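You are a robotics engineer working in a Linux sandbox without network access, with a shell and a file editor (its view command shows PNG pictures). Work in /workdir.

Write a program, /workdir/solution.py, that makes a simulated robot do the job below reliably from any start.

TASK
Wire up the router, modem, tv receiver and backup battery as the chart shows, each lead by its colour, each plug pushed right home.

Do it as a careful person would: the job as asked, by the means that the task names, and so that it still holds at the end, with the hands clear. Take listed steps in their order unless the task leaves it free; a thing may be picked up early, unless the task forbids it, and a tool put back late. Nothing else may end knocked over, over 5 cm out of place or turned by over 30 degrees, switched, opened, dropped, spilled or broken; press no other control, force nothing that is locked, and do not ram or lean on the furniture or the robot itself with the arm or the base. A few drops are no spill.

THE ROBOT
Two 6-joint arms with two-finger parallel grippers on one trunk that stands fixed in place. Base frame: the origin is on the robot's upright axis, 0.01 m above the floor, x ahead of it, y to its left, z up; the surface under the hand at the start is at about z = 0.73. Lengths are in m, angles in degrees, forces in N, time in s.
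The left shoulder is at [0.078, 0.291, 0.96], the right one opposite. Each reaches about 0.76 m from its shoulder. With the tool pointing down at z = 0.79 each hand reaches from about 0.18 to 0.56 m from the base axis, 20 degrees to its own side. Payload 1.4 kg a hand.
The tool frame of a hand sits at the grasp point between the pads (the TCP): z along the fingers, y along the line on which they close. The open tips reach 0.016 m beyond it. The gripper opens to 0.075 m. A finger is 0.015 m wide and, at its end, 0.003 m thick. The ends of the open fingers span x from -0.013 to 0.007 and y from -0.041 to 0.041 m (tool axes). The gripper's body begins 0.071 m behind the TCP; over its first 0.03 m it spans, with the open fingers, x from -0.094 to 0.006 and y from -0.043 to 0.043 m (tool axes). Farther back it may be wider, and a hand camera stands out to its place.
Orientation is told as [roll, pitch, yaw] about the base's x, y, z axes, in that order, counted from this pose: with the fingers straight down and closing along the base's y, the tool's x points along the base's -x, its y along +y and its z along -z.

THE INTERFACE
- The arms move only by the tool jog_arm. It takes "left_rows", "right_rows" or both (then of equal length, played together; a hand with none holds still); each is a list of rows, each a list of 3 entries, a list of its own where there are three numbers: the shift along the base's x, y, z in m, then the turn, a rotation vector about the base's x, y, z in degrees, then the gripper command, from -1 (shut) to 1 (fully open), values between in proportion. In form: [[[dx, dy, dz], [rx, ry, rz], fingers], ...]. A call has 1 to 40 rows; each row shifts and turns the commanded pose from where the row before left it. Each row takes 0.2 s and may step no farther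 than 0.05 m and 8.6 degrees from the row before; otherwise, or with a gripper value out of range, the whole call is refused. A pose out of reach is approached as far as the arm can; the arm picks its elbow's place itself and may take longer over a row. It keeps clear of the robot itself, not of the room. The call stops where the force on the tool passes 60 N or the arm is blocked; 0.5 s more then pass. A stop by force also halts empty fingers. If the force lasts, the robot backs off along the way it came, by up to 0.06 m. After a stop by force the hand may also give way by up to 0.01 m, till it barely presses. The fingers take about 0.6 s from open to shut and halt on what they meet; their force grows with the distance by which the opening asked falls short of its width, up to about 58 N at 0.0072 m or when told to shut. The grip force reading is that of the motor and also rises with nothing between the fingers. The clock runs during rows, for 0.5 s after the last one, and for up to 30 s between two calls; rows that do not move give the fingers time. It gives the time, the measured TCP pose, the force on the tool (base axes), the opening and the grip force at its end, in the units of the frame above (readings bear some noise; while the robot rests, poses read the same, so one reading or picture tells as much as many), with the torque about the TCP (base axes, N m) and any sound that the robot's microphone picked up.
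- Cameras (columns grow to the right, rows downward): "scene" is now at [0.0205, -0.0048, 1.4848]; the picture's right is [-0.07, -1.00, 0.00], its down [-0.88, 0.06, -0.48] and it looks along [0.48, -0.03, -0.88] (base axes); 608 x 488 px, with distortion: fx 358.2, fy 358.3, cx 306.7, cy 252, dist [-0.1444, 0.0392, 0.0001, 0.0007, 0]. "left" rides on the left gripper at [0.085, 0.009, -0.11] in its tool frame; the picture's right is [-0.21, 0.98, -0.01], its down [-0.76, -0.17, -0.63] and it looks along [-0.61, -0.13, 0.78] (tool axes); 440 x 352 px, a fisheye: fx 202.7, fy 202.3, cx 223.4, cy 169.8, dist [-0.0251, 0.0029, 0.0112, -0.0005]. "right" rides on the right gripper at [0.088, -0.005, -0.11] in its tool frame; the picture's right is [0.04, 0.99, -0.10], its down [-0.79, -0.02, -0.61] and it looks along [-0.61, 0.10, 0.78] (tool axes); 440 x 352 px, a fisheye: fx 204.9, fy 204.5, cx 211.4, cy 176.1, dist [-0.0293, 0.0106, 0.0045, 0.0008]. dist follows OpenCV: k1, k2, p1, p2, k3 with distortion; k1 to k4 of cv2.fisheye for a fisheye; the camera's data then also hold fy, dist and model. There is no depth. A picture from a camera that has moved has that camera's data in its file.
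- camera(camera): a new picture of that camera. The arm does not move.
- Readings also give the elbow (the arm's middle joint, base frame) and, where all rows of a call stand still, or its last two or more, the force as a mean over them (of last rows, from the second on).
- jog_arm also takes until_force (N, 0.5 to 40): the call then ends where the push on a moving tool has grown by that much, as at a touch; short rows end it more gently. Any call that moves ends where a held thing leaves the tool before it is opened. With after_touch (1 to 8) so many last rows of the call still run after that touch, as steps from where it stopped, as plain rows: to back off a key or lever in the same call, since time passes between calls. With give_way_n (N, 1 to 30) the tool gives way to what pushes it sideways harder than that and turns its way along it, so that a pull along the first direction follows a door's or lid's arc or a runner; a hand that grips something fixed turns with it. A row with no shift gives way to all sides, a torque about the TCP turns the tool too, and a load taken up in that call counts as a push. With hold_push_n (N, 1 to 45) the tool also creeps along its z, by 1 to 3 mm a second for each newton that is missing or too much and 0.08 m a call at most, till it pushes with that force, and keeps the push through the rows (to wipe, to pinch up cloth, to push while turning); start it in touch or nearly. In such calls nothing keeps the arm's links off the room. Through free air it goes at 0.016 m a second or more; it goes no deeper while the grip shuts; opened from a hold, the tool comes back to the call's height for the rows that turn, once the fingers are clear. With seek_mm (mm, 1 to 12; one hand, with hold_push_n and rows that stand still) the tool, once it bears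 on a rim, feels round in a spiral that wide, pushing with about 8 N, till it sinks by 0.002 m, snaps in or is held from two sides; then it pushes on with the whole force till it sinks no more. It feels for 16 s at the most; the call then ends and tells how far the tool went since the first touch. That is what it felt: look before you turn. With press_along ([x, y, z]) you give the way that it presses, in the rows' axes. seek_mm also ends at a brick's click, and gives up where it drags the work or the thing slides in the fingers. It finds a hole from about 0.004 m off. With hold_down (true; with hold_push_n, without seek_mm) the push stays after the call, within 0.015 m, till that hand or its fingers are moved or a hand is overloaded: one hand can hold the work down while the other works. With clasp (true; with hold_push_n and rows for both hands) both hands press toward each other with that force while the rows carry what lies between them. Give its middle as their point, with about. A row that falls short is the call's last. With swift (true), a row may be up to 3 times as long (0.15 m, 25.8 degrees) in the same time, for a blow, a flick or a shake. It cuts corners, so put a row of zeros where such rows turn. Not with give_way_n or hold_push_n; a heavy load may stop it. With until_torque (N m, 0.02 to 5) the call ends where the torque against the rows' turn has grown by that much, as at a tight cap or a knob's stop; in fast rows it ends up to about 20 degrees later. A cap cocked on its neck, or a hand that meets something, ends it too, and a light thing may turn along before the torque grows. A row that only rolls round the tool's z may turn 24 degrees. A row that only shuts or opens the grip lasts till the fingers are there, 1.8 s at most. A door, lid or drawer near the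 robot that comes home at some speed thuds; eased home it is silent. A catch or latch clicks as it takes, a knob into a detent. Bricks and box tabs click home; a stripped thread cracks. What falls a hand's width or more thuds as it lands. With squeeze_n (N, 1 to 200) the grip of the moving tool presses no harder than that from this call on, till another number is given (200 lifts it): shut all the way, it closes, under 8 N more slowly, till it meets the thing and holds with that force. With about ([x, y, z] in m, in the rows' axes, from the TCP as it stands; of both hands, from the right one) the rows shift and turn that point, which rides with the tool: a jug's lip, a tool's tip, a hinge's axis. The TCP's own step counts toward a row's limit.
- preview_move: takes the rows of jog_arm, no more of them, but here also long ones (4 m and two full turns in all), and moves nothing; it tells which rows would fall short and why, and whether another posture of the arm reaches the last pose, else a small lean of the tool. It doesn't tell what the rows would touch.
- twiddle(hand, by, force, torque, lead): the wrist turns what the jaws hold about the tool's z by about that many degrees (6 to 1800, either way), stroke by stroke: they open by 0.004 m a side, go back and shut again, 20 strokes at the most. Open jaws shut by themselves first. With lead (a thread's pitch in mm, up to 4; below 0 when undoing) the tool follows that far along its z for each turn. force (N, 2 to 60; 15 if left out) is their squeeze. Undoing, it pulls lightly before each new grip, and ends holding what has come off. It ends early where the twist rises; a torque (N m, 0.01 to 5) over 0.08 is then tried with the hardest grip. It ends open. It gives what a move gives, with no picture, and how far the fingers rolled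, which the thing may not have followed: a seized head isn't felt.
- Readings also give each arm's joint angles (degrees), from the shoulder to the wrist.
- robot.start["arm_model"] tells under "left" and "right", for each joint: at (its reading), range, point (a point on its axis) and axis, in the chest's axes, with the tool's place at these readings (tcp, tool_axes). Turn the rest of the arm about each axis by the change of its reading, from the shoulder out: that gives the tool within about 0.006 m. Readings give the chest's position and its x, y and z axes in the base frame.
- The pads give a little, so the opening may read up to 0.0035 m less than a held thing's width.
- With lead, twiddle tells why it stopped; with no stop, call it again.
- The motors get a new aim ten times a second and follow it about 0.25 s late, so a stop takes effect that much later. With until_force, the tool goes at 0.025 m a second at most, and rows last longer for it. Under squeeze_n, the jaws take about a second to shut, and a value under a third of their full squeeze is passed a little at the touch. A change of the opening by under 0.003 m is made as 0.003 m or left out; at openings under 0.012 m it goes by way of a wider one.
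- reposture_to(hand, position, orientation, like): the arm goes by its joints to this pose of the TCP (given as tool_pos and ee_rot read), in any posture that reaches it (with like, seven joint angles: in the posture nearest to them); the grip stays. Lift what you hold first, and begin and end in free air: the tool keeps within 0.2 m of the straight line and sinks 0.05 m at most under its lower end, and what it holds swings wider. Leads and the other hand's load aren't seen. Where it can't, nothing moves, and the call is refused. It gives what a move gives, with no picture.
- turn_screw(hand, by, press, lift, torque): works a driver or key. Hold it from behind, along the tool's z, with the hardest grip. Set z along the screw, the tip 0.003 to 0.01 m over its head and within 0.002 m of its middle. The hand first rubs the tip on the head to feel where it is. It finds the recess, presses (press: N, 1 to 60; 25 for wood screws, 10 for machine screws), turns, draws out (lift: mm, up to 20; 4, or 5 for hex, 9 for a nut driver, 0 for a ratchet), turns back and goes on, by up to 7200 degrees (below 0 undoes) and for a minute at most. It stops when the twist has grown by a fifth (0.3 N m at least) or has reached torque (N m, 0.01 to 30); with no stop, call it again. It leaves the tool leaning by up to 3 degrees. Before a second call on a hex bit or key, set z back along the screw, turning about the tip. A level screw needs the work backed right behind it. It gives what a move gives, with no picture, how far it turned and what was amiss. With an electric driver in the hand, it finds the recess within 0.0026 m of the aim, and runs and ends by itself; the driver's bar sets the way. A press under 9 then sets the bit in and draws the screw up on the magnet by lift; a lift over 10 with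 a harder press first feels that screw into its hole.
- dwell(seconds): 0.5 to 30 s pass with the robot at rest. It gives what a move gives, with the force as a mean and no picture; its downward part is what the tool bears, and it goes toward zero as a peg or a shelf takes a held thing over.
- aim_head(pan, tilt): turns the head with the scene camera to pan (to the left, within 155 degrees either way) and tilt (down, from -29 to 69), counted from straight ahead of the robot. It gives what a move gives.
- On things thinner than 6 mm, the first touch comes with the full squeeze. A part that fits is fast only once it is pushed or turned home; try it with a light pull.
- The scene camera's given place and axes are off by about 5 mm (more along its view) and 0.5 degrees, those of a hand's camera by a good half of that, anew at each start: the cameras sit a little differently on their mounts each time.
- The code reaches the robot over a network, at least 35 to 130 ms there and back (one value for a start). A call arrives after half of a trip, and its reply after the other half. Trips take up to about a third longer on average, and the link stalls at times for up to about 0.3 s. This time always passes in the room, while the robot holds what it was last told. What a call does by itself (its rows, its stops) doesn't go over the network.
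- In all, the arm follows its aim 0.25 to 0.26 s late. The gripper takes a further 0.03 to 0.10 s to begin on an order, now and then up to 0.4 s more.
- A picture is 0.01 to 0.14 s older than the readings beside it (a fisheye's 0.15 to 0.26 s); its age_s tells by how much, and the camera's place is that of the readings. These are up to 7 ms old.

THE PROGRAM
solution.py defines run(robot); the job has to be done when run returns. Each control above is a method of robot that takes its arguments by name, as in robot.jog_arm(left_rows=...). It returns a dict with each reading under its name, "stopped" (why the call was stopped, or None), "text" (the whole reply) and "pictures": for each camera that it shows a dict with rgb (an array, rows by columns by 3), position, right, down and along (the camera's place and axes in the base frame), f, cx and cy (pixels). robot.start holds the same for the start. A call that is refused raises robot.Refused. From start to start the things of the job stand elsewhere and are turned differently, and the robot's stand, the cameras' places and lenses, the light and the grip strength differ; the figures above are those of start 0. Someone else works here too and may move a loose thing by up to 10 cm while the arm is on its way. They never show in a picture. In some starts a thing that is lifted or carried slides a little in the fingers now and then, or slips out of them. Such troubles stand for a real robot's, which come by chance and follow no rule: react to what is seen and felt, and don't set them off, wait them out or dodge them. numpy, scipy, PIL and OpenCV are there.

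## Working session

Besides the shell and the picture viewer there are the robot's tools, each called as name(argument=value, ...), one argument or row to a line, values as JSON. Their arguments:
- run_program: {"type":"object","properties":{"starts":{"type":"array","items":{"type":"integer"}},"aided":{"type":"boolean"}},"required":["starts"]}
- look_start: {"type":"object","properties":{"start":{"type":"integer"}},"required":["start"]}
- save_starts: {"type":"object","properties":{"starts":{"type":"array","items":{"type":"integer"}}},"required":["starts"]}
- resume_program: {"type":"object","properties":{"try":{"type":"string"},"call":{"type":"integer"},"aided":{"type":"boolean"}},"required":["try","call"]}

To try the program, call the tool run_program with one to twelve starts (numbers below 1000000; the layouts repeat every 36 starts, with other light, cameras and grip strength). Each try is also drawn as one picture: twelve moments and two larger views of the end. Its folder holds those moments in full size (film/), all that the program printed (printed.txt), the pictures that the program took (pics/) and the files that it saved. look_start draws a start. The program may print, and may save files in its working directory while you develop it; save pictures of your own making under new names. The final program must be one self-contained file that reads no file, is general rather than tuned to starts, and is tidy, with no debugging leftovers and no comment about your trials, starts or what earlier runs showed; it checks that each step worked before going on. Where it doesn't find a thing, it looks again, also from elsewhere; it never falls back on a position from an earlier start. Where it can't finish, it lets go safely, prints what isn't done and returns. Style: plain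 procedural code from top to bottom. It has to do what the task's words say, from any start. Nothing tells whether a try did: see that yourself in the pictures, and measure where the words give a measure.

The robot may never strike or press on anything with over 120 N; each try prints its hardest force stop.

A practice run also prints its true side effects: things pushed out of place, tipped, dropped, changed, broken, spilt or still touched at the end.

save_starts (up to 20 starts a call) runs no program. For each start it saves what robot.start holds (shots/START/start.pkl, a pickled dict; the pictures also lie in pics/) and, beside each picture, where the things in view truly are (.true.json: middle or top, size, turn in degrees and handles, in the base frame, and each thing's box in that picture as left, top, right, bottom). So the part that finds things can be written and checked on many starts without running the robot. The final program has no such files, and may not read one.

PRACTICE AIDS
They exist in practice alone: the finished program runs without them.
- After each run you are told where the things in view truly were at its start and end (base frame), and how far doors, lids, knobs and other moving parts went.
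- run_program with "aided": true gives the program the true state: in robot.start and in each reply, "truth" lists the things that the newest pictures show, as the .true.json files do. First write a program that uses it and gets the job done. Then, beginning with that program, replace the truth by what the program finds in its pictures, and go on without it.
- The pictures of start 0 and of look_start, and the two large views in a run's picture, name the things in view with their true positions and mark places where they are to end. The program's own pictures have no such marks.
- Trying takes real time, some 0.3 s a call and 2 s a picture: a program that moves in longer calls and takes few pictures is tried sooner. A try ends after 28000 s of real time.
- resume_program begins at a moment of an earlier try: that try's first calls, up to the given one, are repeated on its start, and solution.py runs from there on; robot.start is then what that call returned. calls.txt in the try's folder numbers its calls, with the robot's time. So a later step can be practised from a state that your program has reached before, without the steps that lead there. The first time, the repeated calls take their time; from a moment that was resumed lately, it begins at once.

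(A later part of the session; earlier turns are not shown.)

View /tmp/m.png

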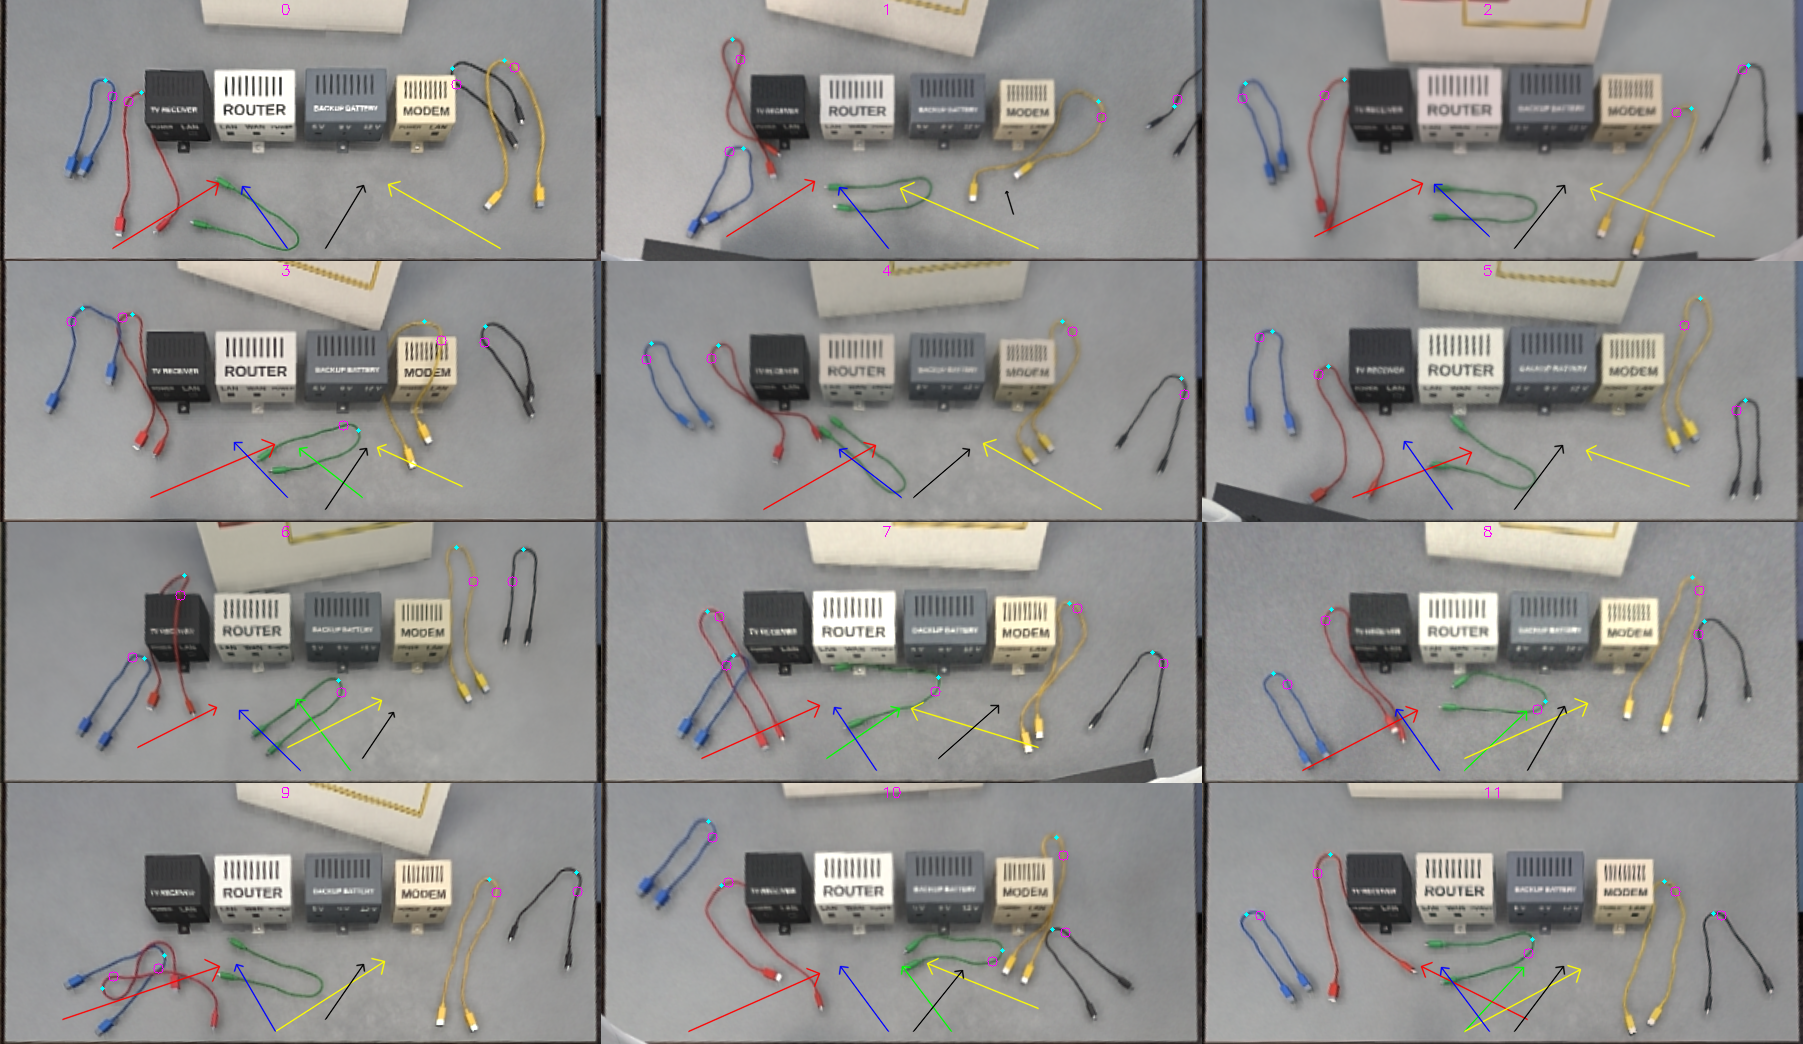

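```bash
cd /workdir/dev; wc -l src/*; cat src/10_head.py src/20_row.py
```

```text
  135 src/10_head.py
  175 src/20_row.py
  383 src/30_arm.py
  272 src/40_plugs.py
   47 src/45_chart.py
  255 src/50_handling.py
   67 src/55_turning.py
  154 src/60_insert.py
  131 src/70_main.py
 1619 total
"""Wires up the router corner: five leads, ten plugs, four boxes that stand screwed down in a row.

Places are told in the row's frame: its origin lies on the table below the middle of the boxes'
fronts, x points into the boxes, y to the left and z up. Poses are 4 x 4 matrices.
"""
import time
from contextlib import suppress
from itertools import islice, permutations, product
from operator import itemgetter
from types import SimpleNamespace

import cv2
import numpy as np
from PIL import Image, ImageDraw, ImageFont
from scipy.optimize import least_squares
from scipy.spatial import cKDTree
from scipy.spatial.transform import Rotation

MM = 0.001
DEG = np.pi / 180
SIDE = {"left": 1, "right": -1}


# ---------------------------------------------------------------- geometry

def rot_x(a):
    return np.array([[1, 0, 0], [0, np.cos(a), -np.sin(a)], [0, np.sin(a), np.cos(a)]])


def rot_y(a):
    return np.array([[np.cos(a), 0, np.sin(a)], [0, 1, 0], [-np.sin(a), 0, np.cos(a)]])


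def rot_z(a):
    return np.array([[np.cos(a), -np.sin(a), 0], [np.sin(a), np.cos(a), 0], [0, 0, 1]])


def make_pose(place, axes=np.eye(3)):
    pose = np.eye(4)
    pose[:3, :3], pose[:3, 3] = axes, place
    return pose


def inverse(pose):
    return make_pose(-pose[:3, :3].T @ pose[:3, 3], pose[:3, :3].T)


def carry(pose, points):
    return np.asarray(points) @ pose[:3, :3].T + pose[:3, 3]


def shifted(pose, shift):
    return make_pose(pose[:3, 3] + shift, pose[:3, :3])


def nudged(pose, step):
    """The pose shifted by step[:3] and turned in place by the rotation vector step[3:6]."""
    return make_pose(pose[:3, 3] + step[:3], cv2.Rodrigues(np.array(step[3:6], float))[0] @ pose[:3, :3])


def step_between(start, goal):
    """The step that nudges one pose into another."""
    turn = Rotation.from_matrix(goal[:3, :3] @ start[:3, :3].T).as_rotvec()
    return np.r_[goal[:3, 3] - start[:3, 3], turn]


def unit(vectors):
    return vectors / (np.linalg.norm(vectors, axis=-1, keepdims=True) + 1e-12)


def direction(heading):
    return np.stack([np.cos(heading), np.sin(heading), np.zeros_like(heading)], -1)


def wrapped(angle):
    return (angle + np.pi) % (2 * np.pi) - np.pi


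# ---------------------------------------------------------------- cameras

def project(picture, camera, points):
    """The pixels at which a camera at that pose sees the points."""
    x, y, z = np.moveaxis((np.asarray(points) - camera[:3, 3]) @ camera[:3, :3], -1, 0)
    k = picture["dist"]
    if picture["model"] == "fisheye":
        radius = np.hypot(x, y) + 1e-12
        angle = np.minimum(np.arctan2(radius, z), 1.5)
        gain = angle * np.polyval([k[3], k[2], k[1], k[0], 1], angle ** 2) / radius
        u, v = x * gain, y * gain
    else:
        x, y = x / z, y / z
        r2 = x * x + y * y
        gain = np.polyval([k[4], k[1], k[0], 1], r2)
        u = x * gain + 2 * k[2] * x * y + k[3] * (r2 + 2 * x * x)
        v = y * gain + 2 * k[3] * x * y + k[2] * (r2 + 2 * y * y)
    return np.stack([picture["f"] * u + picture["cx"], picture["fy"] * v + picture["cy"]], -1)


def rays_of(picture, pixels):
    """Unit rays, in the camera's axes, through the pixels."""
    flat = (np.asarray(pixels, float) - [picture["cx"], picture["cy"]]) / [picture["f"], picture["fy"]]
    k = np.array(picture["dist"], float)
    if picture["model"] == "fisheye":
        radius = angle = np.linalg.norm(flat, axis=-1, keepdims=True) + 1e-12
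        for _ in range(8):
            angle = radius / np.polyval([k[3], k[2], k[1], k[0], 1], angle ** 2)
        return np.concatenate([flat / radius * np.sin(angle), np.cos(angle)], -1)
    flat = cv2.undistortPointsIter(flat.reshape(-1, 1, 2), np.eye(3), k, None, None, (3, 20, 1e-9)).reshape(flat.shape)
    return unit(np.concatenate([flat, np.ones_like(flat[..., :1])], -1))


def told_camera(picture):
    """The camera's pose in the base frame as the picture's data tell it."""
    axes = np.column_stack([picture["right"], picture["down"], picture["along"]])
    return make_pose(picture["position"], Rotation.from_matrix(axes).as_matrix())


def grey_of(picture):
    return picture["rgb"].astype(np.float32) @ np.float32([0.3, 0.59, 0.11])


def sample(image, pixels):
    """The image's values at a two-dimensional array of pixels."""
    pixels = np.float32(pixels)
    return cv2.remap(image, pixels[..., 0], pixels[..., 1], cv2.INTER_LINEAR, borderMode=cv2.BORDER_REPLICATE)


def paint_hull(mask, pixels, value=1):
    cv2.fillConvexPoly(mask, cv2.convexHull(np.int32(np.round(np.clip(pixels, -4000, 4000) * 16))), value, shift=4)


def corners(xs, ys, zs):
    return np.array([[x, y, z] for x in xs for y in ys for z in zs], float)


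# ---------------------------------------------------------------- the row of boxes

# The boxes keep their middles whatever their size. Millimetres at size 1:
# name, middle y, width, depth, height, shade, the name's (y, depth, width, height) on the lid,
# the same for the vents, and the sockets from left to right as (label, kind, y).
BOXES = [
    ("TV RECEIVER", 235, 110, 100, 57.8, 35, (0.5, 25.6, 86.6, 9.5), None,
     [("POWER", "round", 26.15), ("LAN", "network", -26.4)]),
    ("ROUTER", 85, 150, 100, 58, 190, (-0.1, 25.3, 113.4, 20.2), (2.35, 69.7, 104.8, 37),
     [("LAN", "network", 50.6), ("WAN", "network", 0), ("POWER", "round", -50.45)]),
    ("BACKUP BATTERY", -85, 150, 100, 62.1, 70, (-0.65, 25.45, 117, 9.7), (2.35, 69.7, 104.8, 37),
     [("5 V", "flat", 50.6), ("9 V", "round", 0.1), ("12 V", "round", -50.4)]),
    ("MODEM", -235, 110, 90, 58.1, 160, (0.6, 23.15, 84.4, 16.4), (1.8, 62.6, 76.9, 33.1),
     [("POWER", "round", 26.5), ("LAN", "network", -26)]),
]
LABELS = {"POWER": (0.1, 39.8, 8), "LAN": (0, 30.6, 10.7), "WAN": (0.8, 36, 11),
          "5 V": (0.25, 23.5, 11), "9 V": (0, 23.1, 11), "12 V": (-0.2, 31.8, 11)}
MOUTHS = {"round": (6.2, 6.2), "network": (13, 9.3), "flat": (13.3, 5.4)}
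SOCKET_Z, LABEL_Z = 28, 46.8
DOTS_PER_MM = 4


def draw_mark(what, width, height, shade, margin):
    """A drawing of a socket, the vents or a word, with a margin of the box's shade round it."""
    shape = round((height + 2 * margin) * DOTS_PER_MM), round((width + 2 * margin) * DOTS_PER_MM)
    y, x = (np.indices(shape) - (np.reshape(shape, (2, 1, 1)) - 1) / 2) / DOTS_PER_MM
    outside = np.hypot(x, y) - width / 2 if what == "round" else np.maximum(abs(x) - width / 2, abs(y) - height / 2)
    drawing = np.full(shape, shade, np.float32)
    if what in MOUTHS:
        drawing[outside < 0.5] = 130
        drawing[outside < 0] = 25
    elif what == "vents":
        pitch = width * 0.12
        drawing[(outside < 0) & (abs(x - np.round(x / pitch) * pitch) < width / 52)] = 25
    else:
        word = Image.new("L", (1300, 200))
        ImageDraw.Draw(word).text((20, 20), what, font=ImageFont.load_default(120), fill=255, stroke_width=3)
        ink = np.pad(np.float32(word.crop(word.getbbox())) / 255, 1)
        ink = sample(ink, np.dstack([(x / width + 0.5) * (ink.shape[1] - 2), (y / height + 0.5) * (ink.shape[0] - 2)]) + 0.5)
        drawing += ink * ((200 if shade < 100 else 25) - shade)
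    return cv2.GaussianBlur(drawing, (0, 0), 0.3 * DOTS_PER_MM)


def on_box(box, offset, size):
    """The place of a point given in mm from the foot of the middle of a box's front."""
    middle = np.array([box[3] / 2, 0, 0])
    return ([0, box[1], 0] + middle + (offset - middle) * size) * MM


def list_marks():
    """All that is printed on the boxes or cut into them, as flat marks that a camera can be placed by."""
    marks = []
    for box in BOXES:
        name, _, _, _, height, shade, title, vents, sockets = box
        front = dict(box=box, down=np.array([0, 0, -1.0]), out=np.array([-1.0, 0, 0]))
        lid = dict(box=box, down=np.array([-1.0, 0, 0]), out=np.array([0, 0, 1.0]))
        for label, kind, y in sockets:
            shift, *extent = LABELS[label]
            marks.append(SimpleNamespace(offset=[0, y, SOCKET_Z], drawing=draw_mark(kind, *MOUTHS[kind], shade, 4), **front))
            marks.append(SimpleNamespace(offset=[0.75, y + shift, LABEL_Z], drawing=draw_mark(label, *extent, shade, 4), **front))
        for what, spot, z in ((name, title, height), ("vents", vents, height - 0.8)):
            if spot:
                marks.append(SimpleNamespace(offset=[spot[1], spot[0], z], drawing=draw_mark(what, *spot[2:], shade, 8), **lid))
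    return marks


MARKS = list_marks()


def box_corners(box, size, margin=0.0):
    """The corners of a box, grown by a margin in mm."""
    _, _, width, depth, height = box[:5]
    return on_box(box, corners((-margin, depth + margin), (-width / 2 - margin, width / 2 + margin), (0, height + margin)), size)


def peak_of(scores):
    """Where a map of scores peaks, to a fraction of a pixel, and how high."""
    j, i = np.add(np.unravel_index(scores[1:-1, 1:-1].argmax(), np.subtract(scores.shape, 2)), 1)
    s = scores[j - 1:j + 2, i - 1:i + 2]
    twist = (s[2, 2] + s[0, 0] - s[2, 0] - s[0, 2]) / 4
    bend = np.array([[s[1, 2] + s[1, 0] - 2 * s[1, 1], twist], [twist, s[2, 1] + s[0, 1] - 2 * s[1, 1]]])
    if np.linalg.det(bend) <= 1e-9:
        return np.array([i, j]), 0.0
    return [i, j] - np.clip(np.linalg.solve(bend, [s[1, 2] - s[1, 0], s[2, 1] - s[0, 1]]) / 2, -1, 1), s[1, 1]


def match_mark(picture, grey, camera, mark, size, reach, free=None):
    """The pixel, within reach of where it is expected, at which a mark shows, and how well it matches."""
    middle, right = on_box(mark.box, mark.offset, size), np.array([0, -1.0, 0])
    view = camera[:3, 3] - middle
    if unit(view) @ mark.out < 0.2 or -unit(view) @ camera[:3, 2] < 0.45:
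        return None, 0.0
    dot = size * MM / DOTS_PER_MM
    half = (np.array(mark.drawing.shape[::-1]) - 1) / 2
    frame = project(picture, camera, middle + corners((-1, 0, 1), (-1, 0, 1), [0])[:, :2] * half * dot @ [right, mark.down])
    x0, y0 = np.maximum(np.floor(frame.min(0)), 0).astype(int)
    x1, y1 = np.minimum(np.ceil(frame.max(0)) + 1, grey.shape[::-1]).astype(int)
    if x1 - x0 < 4 or y1 - y0 < 4:
        return None, 0.0
    rays = rays_of(picture, np.dstack(np.meshgrid(range(x0, x1), range(y0, y1)))) @ camera[:3, :3].T
    dots = (view - rays * (view @ mark.out / (rays @ mark.out))[..., None]) @ np.transpose([right, mark.down]) / dot
    inside = (abs(dots) < half).all(-1)
    usable = inside if free is None else inside & free[y0:y1, x0:x1]
    if usable.sum() < max(25, 0.5 * inside.sum()):
        return None, 0.0
    expected = sample(mark.drawing, cv2.resize(dots + half, None, fx=3, fy=3))
    expected = cv2.GaussianBlur(cv2.resize(expected, (x1 - x0, y1 - y0), interpolation=cv2.INTER_AREA), (0, 0), 0.8)
    window = np.pad(grey, reach, mode="edge")[y0:y1 + 2 * reach, x0:x1 + 2 * reach]
    scores = cv2.matchTemplate(window, expected, cv2.TM_CCOEFF_NORMED, mask=np.uint8(usable))
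    shift, score = peak_of(np.where(abs(scores) <= 1, scores, 0))
    return frame[4] + shift - reach, score


def agreeing_turn(picture, camera, places, pixels):
    """The turn of the camera that most of some roughly matched marks agree on, and which these are."""
    wanted, seen = unit(places - camera[:3, 3]), rays_of(picture, pixels) @ camera[:3, :3].T
    turns = [Rotation.align_vectors(wanted[[i, j]], seen[[i, j]])[0] for i in range(len(places)) for j in range(i)
             if seen[i] @ seen[j] < 0.9999]
    turns = [Rotation.identity()] + [turn for turn in turns if turn.magnitude() < 0.22]
    misses = np.array([np.linalg.norm(turn.apply(seen) - wanted, axis=1) for turn in turns])
    best = np.exp(-(misses / 0.025) ** 2).sum(1).argmax()
    return turns[best].as_rotvec(), misses[best] < 0.04


def place_camera(picture, guess, size, reaches, free=None, slack=0.03, size_slack=1e-6):
    """Finds a camera's pose in the row's frame, and the boxes' size, by the marks that it sees."""
    grey, camera, first_size = grey_of(picture), guess, size
    for reach in reaches:
        found = [(mark, *match_mark(picture, grey, camera, mark, size, reach, free)) for mark in MARKS]
        found = [match for match in found if match[2] > (0.55 if reach > 3 else 0.68)]
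        if len(found) < 4:
            return None
        origins = np.array([on_box(mark.box, mark.offset, 0) for mark, _, _ in found])
        spans = np.array([on_box(mark.box, mark.offset, 1) for mark, _, _ in found]) - origins
        pixels = np.array([pixel for _, pixel, _ in found])
        if reach > 10:
            turn, agree = agreeing_turn(picture, camera, origins + size * spans, pixels)
            camera, origins, spans, pixels = nudged(camera, np.r_[0, 0, 0, turn]), origins[agree], spans[agree], pixels[agree]

        def misfit(x):
            seen = project(picture, nudged(guess, x), origins + (first_size + x[6]) * spans)
            return np.r_[(seen - pixels).ravel(), 0.15 * x / np.repeat([slack, 4 * slack, size_slack], [3, 3, 1])]

        fit = least_squares(misfit, np.r_[step_between(guess, camera), size - first_size],
                            loss="cauchy", f_scale=min(2, 0.2 * reach), x_scale=[0.01] * 6 + [size_slack])
        camera, size = nudged(guess, fit.x), first_size + fit.x[6]
    good = np.linalg.norm(fit.fun[:-7].reshape(-1, 2), axis=1) < 0.6
    if good.sum() < max(5, 0.5 * len(good)):
        return None
    return SimpleNamespace(camera=camera, size=size, marks=good.sum(), score=sum(m[2] for m, ok in zip(found, good) if ok),
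                           spread=0.15 ** 2 * np.linalg.inv(fit.jac.T @ fit.jac))


def find_row(picture):
    """The row's pose in the base frame, the head camera's pose in the row's frame, and the boxes' size."""
    told, grey, cell = told_camera(picture), cv2.GaussianBlur(grey_of(picture), (0, 0), 1), 4 * MM
    pattern = np.full((36, 160), 120, np.float32)
    for box in BOXES:
        paint_hull(pattern, (box_corners(box, 0.98)[:, 1::-1] + [0.32, 0.02]) / cell, 1.15 * box[5])
    grid = corners(np.arange(0.25, 0.9, cell), np.arange(-0.7, 0.7, cell), [0.8])
    grid = grid.reshape(-1, len(np.arange(-0.7, 0.7, cell)), 3)
    options = []
    for yaw in np.arange(-30, 31, 2) * DEG:
        top_view = sample(grey, project(picture, told, grid @ rot_z(yaw).T))
        _, score, _, (i, j) = cv2.minMaxLoc(cv2.matchTemplate(top_view, pattern, cv2.TM_CCOEFF_NORMED))
        options.append((score, make_pose(rot_z(yaw) @ (grid[j, i] + [0.02, 0.32, -0.058]), rot_z(yaw))))
    guess = inverse(max(options, key=lambda option: option[0])[1]) @ told
    fits = [place_camera(picture, guess, size, (6, 3, 2), slack=0.01, size_slack=0.03) for size in (0.92, 0.96, 1.0, 1.04, 1.08)]
    fit = max(filter(None, fits), key=lambda fit: fit.score, default=None)
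    if fit is None:
        return None
    row = told @ inverse(fit.camera)
    return make_pose(row[:3, 3], rot_z(np.arctan2(-row[0, 1], row[1, 1]))), fit.camera, fit.size
```

```bash
cd /workdir/dev; cat src/30_arm.py
```

```text
# ---------------------------------------------------------------- the arms

# Joint angles count from the posture with the upper arm upright, the forearm ahead and the tool down.
FINGERS_DOWN = np.diag([-1.0, 1, -1])
LINKS = np.array([[20, 0, 0], [0, 0, 264], [245, 0, 60], [0, 0, -74], [0, 0, 0], [-44, 0, -166.3]]) * MM
JOINT_TURNS = (rot_z, rot_y, rot_y, rot_y, rot_x, rot_z)
JOINT_RANGE = np.array([[-148, 148], [-88, 118], [-64, 85], [-155, -2], [-88, 88], [-118, 118]]) * DEG
STIFFNESS = np.array([80, 80, 80, 10, 10, 10])
FRICTION = np.array([0.35, 0.6, 0.65, 0.6, 0.65, 0.35]) * DEG
UNREAD_GIVE = 0.047
TRAVEL_HEIGHT = 0.085

# The fingers are wedges. Their outline in the tool's frame, in mm: by z, the thickness and the front edge's x.
FINGER_BACK, FINGER_END = 6, 16
FINGER_Z = [-63, -47.3, -32, -16.2, -0.6, 12.8, 16]
FINGER_THICKNESS = [29.1, 22.9, 16.4, 9.9, 6, 3.9, 3.4]
FINGER_FRONT = [-79, -55.5, -42.7, -33, -22.6, -10.2, -5]

# What the readings may be off by: the row's place and yaw, then for each arm its joints' zeros and their sag.
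ERROR_SIZES = np.r_[[8 * MM] * 3, 0.7 * DEG, np.tile(np.array([1, 1.5, 1.5, 2.5, 2.5, 3, 1, 1, 1]) * DEG, 2)]
ERRORS_OF = {"left": slice(4, 13), "right": slice(13, 22)}


def shoulder_of(hand):
    return np.array([0.06, 0.3 * SIDE[hand], 0.96])


def tool_at(hand, joints):
    """The tool's pose in the base frame at these joint angles."""
    place, axes = shoulder_of(hand), np.eye(3)
    for turn, angle, link in zip(JOINT_TURNS, joints, LINKS):
        axes = axes @ turn(angle)
        place = place + axes @ link
    return make_pose(place, axes @ FINGERS_DOWN)


def joints_for(hand, tool):
    """The joint angles for a tool pose in the base frame; out of reach, the elbow is straight."""
    axes = tool[:3, :3] @ FINGERS_DOWN
    wrist = tool[:3, 3] - axes @ LINKS[5] - shoulder_of(hand)
    swing = np.arctan2(wrist[1], wrist[0])
    m = rot_z(-swing) @ axes
    pitch, lean, roll = np.arctan2(m[0, 2], m[2, 2]), -np.arcsin(m[1, 2]), np.arctan2(m[1, 0], m[1, 1])
    out, _, up = rot_z(-swing) @ wrist - LINKS[0] - rot_y(pitch) @ LINKS[3]
    upper, fore = LINKS[1, 2], np.linalg.norm(LINKS[2])
    bend = np.arccos(np.clip((out ** 2 + up ** 2 - upper ** 2 - fore ** 2) / (2 * upper * fore), -1, 1))
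    lift = np.arctan2(out, up) - np.arctan2(fore * np.sin(bend), upper + fore * np.cos(bend))
    elbow = bend - np.arctan2(LINKS[2, 0], LINKS[2, 2])
    return np.array([swing, lift, elbow, pitch - lift - elbow, lean, roll])


def joint_errors(errors, hand, joints):
    """How far the joints truly are from their readings: zeros, and sag by the weight that each bears."""
    zeros, sag = np.split(errors[ERRORS_OF[hand]], [6])
    upper, fore, tool = np.cumsum(joints[1:4])
    loads = np.array([0.6 * np.sin(upper) + 0.4 * np.cos(fore), np.cos(fore) - 0.3 * np.sin(tool), -np.sin(tool)])
    return zeros + np.r_[0, sag * loads, 0, 0]


def row_pose(job, errors):
    return nudged(job.row, np.r_[errors[:3], 0, 0, errors[3]])


def true_pose(job, hand, reading, errors=None):
    """Where in the row's frame the tool truly is when it reads like this."""
    errors = job.errors if errors is None else errors
    joints = joints_for(hand, reading)
    return inverse(row_pose(job, errors)) @ tool_at(hand, joints + joint_errors(errors, hand, joints))


def joints_to_read(job, hand, tool):
    """The joint readings at which the tool truly has this pose in the row's frame."""
    joints = joints_for(hand, row_pose(job, job.errors) @ tool)
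    return joints - joint_errors(job.errors, hand, joints)


def leeway(job, hand, tool):
    """How far the joint nearest to its end is from it, with the tool at this pose."""
    joints = joints_to_read(job, hand, tool)
    return np.minimum(joints - JOINT_RANGE[:, 0], JOINT_RANGE[:, 1] - joints).min()


def learn(job, misfit, noise):
    """Improves the known errors by one measurement; misfit(errors) is nought where they explain it."""
    errors = job.errors
    for _ in range(2):
        miss = misfit(errors)
        slopes = np.transpose([(misfit(errors + step) - miss) / 1e-5 for step in 1e-5 * np.eye(len(errors))])
        gain = job.doubt @ slopes.T @ np.linalg.inv(slopes @ job.doubt @ slopes.T + noise)
        errors = job.errors - gain @ (miss + slopes @ (job.errors - errors))
    job.errors, job.doubt = errors, job.doubt - gain @ slopes @ job.doubt


def read_pose(job, hand):
    axes = Rotation.from_euler("xyz", job.state[hand + "_ee_rot"], degrees=True).as_matrix()
    return make_pose(job.state[hand + "_tool_pos"], axes @ FINGERS_DOWN)


def tool_now(job, hand):
    """The tool's true pose; under load the links give a little more than the motors read."""
    return true_pose(job, hand, tool_at(hand, joints_now(job, hand) - UNREAD_GIVE * lag_of(job, hand)))


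def joints_now(job, hand):
    return joints_for(hand, read_pose(job, hand))


def lag_of(job, hand):
    """How far each joint trails its aim."""
    return joints_for(hand, job.aim[hand]) - joints_now(job, hand)


def tips_in_tool(tilt):
    """The fingertips' frame: between their lowest corners, level when the fingers lean ahead by the tilt."""
    return make_pose(np.array([FINGER_BACK, 0, FINGER_END]) * MM, FINGERS_DOWN @ rot_y(tilt))


def tool_for(place, yaw, tilt):
    """The tool pose with the fingertips at a place, leaning by the tilt toward the heading yaw."""
    return make_pose(place, rot_z(yaw)) @ inverse(tips_in_tool(tilt))


def finger_corners(opening, side, margin=0.0):
    """Points in the tool's frame whose hull holds one finger, grown by a margin in mm."""
    return np.vstack([corners((front, FINGER_BACK), side * (opening / 2 / MM + np.array([-margin, thick + margin])), [z + margin])
                      for z, thick, front in zip(FINGER_Z, FINGER_THICKNESS, FINGER_FRONT)]) * MM


# ---------------------------------------------------------------- moving

def fell_short(reply):
    return any("out of reach" in key for key in reply)


def send(job, hand, steps, **options):
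    """Plays steps (shift and rotation vector, base axes) on one hand; tells whether all were made."""
    fingers = float(np.clip(job.opening[hand] / 0.0375 - 1, -1, 1))
    for first in range(0, len(steps), 40):
        part = steps[first:first + 40]
        rows = [[step[:3].tolist(), (step[3:] / DEG).tolist(), fingers] for step in part]
        job.state = job.robot.jog_arm(**{hand + "_rows": rows}, **options)
        job.sounds += str(job.state.get("heard", ""))
        if job.state.get("heard"): note("    heard", job.state["heard"])  # DEV
        if job.state["stopped"] or fell_short(job.state):
            note("    STOPPED", hand, job.state["stopped"], {k: v for k, v in job.state.items() if "reach" in k})  # DEV
            job.aim[hand] = read_pose(job, hand)
            return False
        for step in part:
            job.aim[hand] = nudged(job.aim[hand], step)
    return True


def steps_through(aims, stride):
    steps = []
    for start, goal in zip(aims, aims[1:]):
        step = step_between(start, goal)
        count = max(1, int(np.ceil(max(np.linalg.norm(step[:3]) / stride, np.linalg.norm(step[3:]) / (8 * DEG)))))
        steps += [step / count] * count
    return steps


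def aim_at(job, hand, *postures, stride=0.035, rest=0):
    """Takes the arm's aim through these joint angles, each kept within its range."""
    aims = [tool_at(hand, np.clip(joints, *(JOINT_RANGE + [1 * DEG, -1 * DEG]).T)) for joints in postures]
    return send(job, hand, steps_through([job.aim[hand]] + aims, stride) + [np.zeros(6)] * rest)


def move(job, hand, *poses, stride=0.035):
    """Takes the tool through true poses in the row's frame."""
    return aim_at(job, hand, *(joints_to_read(job, hand, pose) for pose in poses), stride=stride)


def ease(job, hand, goal, lead=0.0, stride=0.005):
    """Takes the tool to a near pose, leading each joint by what its friction holds it back; tells the joints' ways."""
    joints = joints_to_read(job, hand, goal)
    ways = np.tanh((joints - joints_now(job, hand)) / (0.35 * FRICTION))
    aim_at(job, hand, joints + job.bias[hand] + ways * job.friction[hand] + lead, stride=stride)
    return ways


def settle(job, hand, goal, within, tries=2):
    """Eases the tool through free air till it is near enough to a pose, and learns how its joints lag."""
    for _ in range(tries):
        miss = step_between(tool_now(job, hand), goal)
        if np.linalg.norm(miss[:3]) < within and np.linalg.norm(miss[3:]) < 1.2 * DEG:
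            return
        ways = ease(job, hand, goal)
        if (abs(lag_of(job, hand)) > 3 * DEG).any():
            return
        unforeseen = np.clip(lag_of(job, hand) - job.bias[hand] - ways * job.friction[hand], -FRICTION, FRICTION) * abs(ways)
        job.bias[hand] = np.clip(job.bias[hand] + 0.3 * unforeseen, -3 * FRICTION, 3 * FRICTION)
        job.friction[hand] = np.clip(job.friction[hand] + 0.12 * unforeseen * ways, 0.3 * FRICTION, 2.5 * FRICTION)


def lead_for(job, hand, joints, force, point):
    """How far the aim must lead each soft joint for a point of the tool to press with a force, and not tip."""
    tool, force = tool_at(hand, joints), job.row[:3, :3] @ force
    slopes = [(carry(tool_at(hand, joints + step), point) - carry(tool, point)) / 1e-5 for step in 1e-5 * np.eye(6)]
    return slopes @ force / STIFFNESS


def stance_of(tool):
    """The fingertips' place, the heading and the tilt of a tool pose."""
    heading = np.arctan2(-tool[0, 1], tool[1, 1])
    ahead, _, up = rot_z(-heading) @ tool[:3, 2]
    return carry(tool, tips_in_tool(0)[:3, 3]), heading, np.arctan2(ahead, -up)


def bearing(job, hand, place):
    """The heading from an arm's shoulder to a place."""
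    x, y, _ = place - carry(inverse(job.row), shoulder_of(hand))
    return np.arctan2(y, x)


def stance_from(job, hand, tool):
    """A tool pose as five numbers: the fingertips' place, the heading counted from their bearing, and the tilt."""
    place, heading, tilt = stance_of(tool)
    return np.r_[place, wrapped(heading - bearing(job, hand, place)), tilt]


def poses_through(job, hand, stances):
    """Poses from the first stance through the others, wide round the shoulder. High up, the hand leans outward."""
    shoulder, stances, poses = carry(inverse(job.row), shoulder_of(hand)), np.array(stances), []
    nearest = min(0.33, *np.linalg.norm((stances[:, :3] - shoulder)[:, :2], axis=1))
    for start, end in zip(stances, stances[1:]):
        count = int(max(np.linalg.norm((end - start)[:3]) / 0.04, abs(end - start)[3] / (22 * DEG))) + 2
        for *place, twist, tilt in np.linspace(start, end, count)[1:]:
            out = (place - shoulder) * [1, 1, 0]
            place = place + unit(out) * max(0, nearest - np.linalg.norm(out))
            axes = rot_z(bearing(job, hand, place)) @ rot_y(min(0, 3 * (0.2 - place[2]))) @ rot_z(twist)
            poses.append(make_pose(place, axes) @ inverse(tips_in_tool(tilt)))
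    return poses


def path_between(job, hand, origin, goal, by):
    """Poses that take the fingertips by way of some places to a goal, turning the way that the wrist can."""
    start, end = stance_from(job, hand, origin), stance_from(job, hand, goal)
    stops = np.array([start[:3], *by, end[:3]])
    lengths = np.r_[0, np.cumsum(np.linalg.norm(np.diff(stops, axis=0), axis=1) + 1e-6)]
    return poses_through(job, hand, np.c_[stops, start[3:] + np.outer(lengths / lengths[-1], (end - start)[3:])])[:-1] + [goal]


def raised(tool, height=TRAVEL_HEIGHT):
    """The pose, lifted as far as is needed to have the fingertips at this height."""
    return shifted(tool, [0, 0, max(0, height - stance_of(tool)[0][2])])


def travel(job, hand, *goals, by=()):
    """Lifts the hand clear of the boxes, takes it over and lowers it through the goals; the other hand makes room."""
    park(job, "left" if hand == "right" else "right")
    start = tool_now(job, hand)
    step = step_between(start, goals[0])
    if np.linalg.norm(step[:2]) < 0.015 and np.linalg.norm(step[3:]) < 12 * DEG:
        return move(job, hand, *goals)
    return move(job, hand, raised(start), *path_between(job, hand, raised(start), raised(goals[0]), by), *goals)


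def set_fingers(job, hand, opening, rows=1, **options):
    job.opening[hand] = opening
    send(job, hand, [np.zeros(6)] * rows, **options)


def look(job, camera):
    """A picture, taken once the arms have come to rest."""
    time.sleep(0.35)
    return job.robot.camera(camera=camera)["pictures"][camera]


# ---------------------------------------------------------------- placing the hands by their cameras

def clear_of_hand(job, hand, picture, margin=2.0):
    """Which pixels of a hand's picture show neither the hand nor the dark outside the lens."""
    mask = np.zeros(picture["rgb"].shape[:2], np.uint8)
    cv2.circle(mask, (round(picture["cx"]), round(picture["cy"])), 212, 1, -1)
    for side in (1, -1):
        outline = project(picture, job.mount[hand], finger_corners(job.state[hand + "_grip_width"], side, margin))
        for first in range(0, len(outline) - 4, 4):
            paint_hull(mask, outline[first:first + 8], 0)
    body = corners((-94, 8), np.linspace(-1, 1, 7) * (35 + 500 * job.state[hand + "_grip_width"]), (-58, -200)) * MM
    paint_hull(mask, project(picture, job.mount[hand], body), 0)
    return mask > 0


def finger_edges(opening):
    """Points on the fingers' outline as their camera sees it, with points just along and just outside it."""
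    def outline(z, out):
        half = opening / 2 / MM
        outer = np.c_[z * 0 + FINGER_BACK - 1.5, half + np.interp(z, FINGER_Z, FINGER_THICKNESS) + out, z]
        inner = np.c_[np.interp(z, FINGER_Z, FINGER_FRONT), z * 0 + half + 1.1 - out, z][5:]
        end = [[FINGER_BACK - 1.7, half + 2.25 + z[-1] - 13, FINGER_END + out]] * 4
        one = np.vstack([outer, inner, end]) * MM
        return np.vstack([one, one * [1, -1, 1]])
    z = np.linspace(-46, 13, 20)
    return outline(z, 0), outline(z + 0.1, 0), outline(z, 0.1)


def find_mount(picture, grey, told, opening):
    """Where a hand's camera truly sits on the tool, by the outline of the dark fingers."""
    points, along, outside = finger_edges(opening)
    pixels = project(picture, told, points)
    normals = unit(project(picture, told, along) - pixels)[:, ::-1] * [1, -1]
    normals *= np.sign(((project(picture, told, outside) - pixels) * normals).sum(1))[:, None]

    def rise(at):
        return sample(grey, at + normals) - sample(grey, at - normals)

    shifts = corners(range(-18, 19), range(-18, 19), [0])[:, None, :2]
    pixels = pixels + shifts[np.clip(rise(pixels + shifts), -10, 25).sum(1).argmax()]
    slack, step = np.repeat([3 * MM, 0.4 * DEG], 3), np.zeros(6)
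    for reach in (5, 3, 2):
        tried = pixels + np.arange(-reach, reach + 0.01, 0.125)[:, None, None] * normals
        rises = rise(tried)
        weights = np.maximum(rises - 0.7 * rises.max(0), 1e-9)[..., None]
        edges, clear = (tried * weights).sum(0) / weights.sum(0), rises.max(0) > 12

        def misfit(x):
            across = ((project(picture, nudged(told, x * slack), points) - edges) * normals).sum(1)
            return np.r_[across * clear / 0.3, x]

        step = least_squares(misfit, step, loss="soft_l1", f_scale=1.5).x
        pixels = project(picture, nudged(told, step * slack), points)
    return nudged(told, step * slack)


def place_hand(job, hand, picture, reading=None, reaches=(7, 3, 2)):
    """The tool's true pose by the boxes in its camera's picture, or None; the arm's errors are learnt from it."""
    reading = read_pose(job, hand) if reading is None else reading
    guess = true_pose(job, hand, reading) @ job.mount[hand]
    fit = place_camera(picture, guess, job.size, reaches, clear_of_hand(job, hand, picture),
                       slack=reaches[0] * MM, size_slack=job.size_doubt)
    if fit is None:
        return None
    if fit.marks >= 8:
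        share = job.size_doubt ** 2 / (job.size_doubt ** 2 + 0.001 ** 2)
        job.size += share * (fit.size - job.size)
        job.size_doubt = np.sqrt(job.size_doubt ** 2 + share * (fit.spread[6, 6] - job.size_doubt ** 2))
    noise = 4 * fit.spread[:6, :6] + np.diag(np.repeat([1.5 * MM, 0.4 * DEG], 3) ** 2)
    learn(job, lambda errors: step_between(fit.camera, true_pose(job, hand, reading, errors) @ job.mount[hand]), noise)
    return fit.camera @ inverse(job.mount[hand])


def calibrate(job, hand):
    """Shows a hand's camera the boxes from several sides, to learn its mount and the arm's errors."""
    side, shots = SIDE[hand], []
    job.opening[hand] = 0.06
    for x, y, z, yaw, tilt in ((-0.14, 0.26, 0.13, -45, 5), (-0.09, 0.2, 0.1, 0, 30), (-0.03, 0.16, 0.13, -10, 55),
                               (-0.06, 0.04, 0.1, -20, 35), (-0.1, 0.08, 0.11, 45, 25), (-0.1, 0.16, 0.16, 10, 0)):
        pose = tool_for([x, y * side, z], yaw * side * DEG, tilt * DEG)
        if leeway(job, hand, pose) > 3 * DEG:
            move(job, hand, pose)
            shots.append((look(job, hand), read_pose(job, hand)))
    brightest = np.sort([grey_of(picture) for picture, _ in shots], axis=0)[-3:].mean(0)
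    job.mount[hand] = find_mount(shots[0][0], brightest, job.mount[hand], job.state[hand + "_grip_width"])
    return sum(place_hand(job, hand, *shot, reaches=(30, 8, 3, 2)) is not None for shot in shots)


def park(job, hand):
    """Takes a hand up and out to its side, out of the head camera's view, and sets its aim anew there."""
    goal = np.array([68 * SIDE[hand], 2, 20, -42, 0, 0]) * DEG
    if abs(joints_now(job, hand) - goal).max() < 4 * DEG:
        return
    for stride in (0.048, 0.03, 0.02):
        start = joints_for(hand, shifted(job.aim[hand], [0, 0, max(0, 0.85 - job.aim[hand][2, 3])]))
        if aim_at(job, hand, *np.linspace(start, goal, 7), stride=stride):
            break
    aim = tool_at(hand, goal)
    angles = Rotation.from_matrix(aim[:3, :3] @ FINGERS_DOWN).as_euler("xyz", degrees=True)
    with suppress(job.robot.Refused):
        job.state = job.robot.reposture_to(hand=hand, position=aim[:3, 3].tolist(), orientation=angles.tolist(),
                                           like=job.state[hand + "_joint angles"])
        job.aim[hand] = aim


def begin(robot):
    """What the program knows, as it stands at the start."""
    job = SimpleNamespace(robot=robot, state=robot.start, opening={hand: 0.06 for hand in SIDE},
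                          errors=np.zeros(len(ERROR_SIZES)), doubt=np.diag(ERROR_SIZES ** 2), size_doubt=0.006, sounds="", reach={})
    job.aim = {hand: read_pose(job, hand) for hand in SIDE}
    job.bias, job.friction = dict.fromkeys(SIDE, np.zeros(6)), dict.fromkeys(SIDE, 0.8 * FRICTION)
    job.mount = {hand: inverse(job.aim[hand]) @ told_camera(robot.start["pictures"][hand]) for hand in SIDE}
    return job
```

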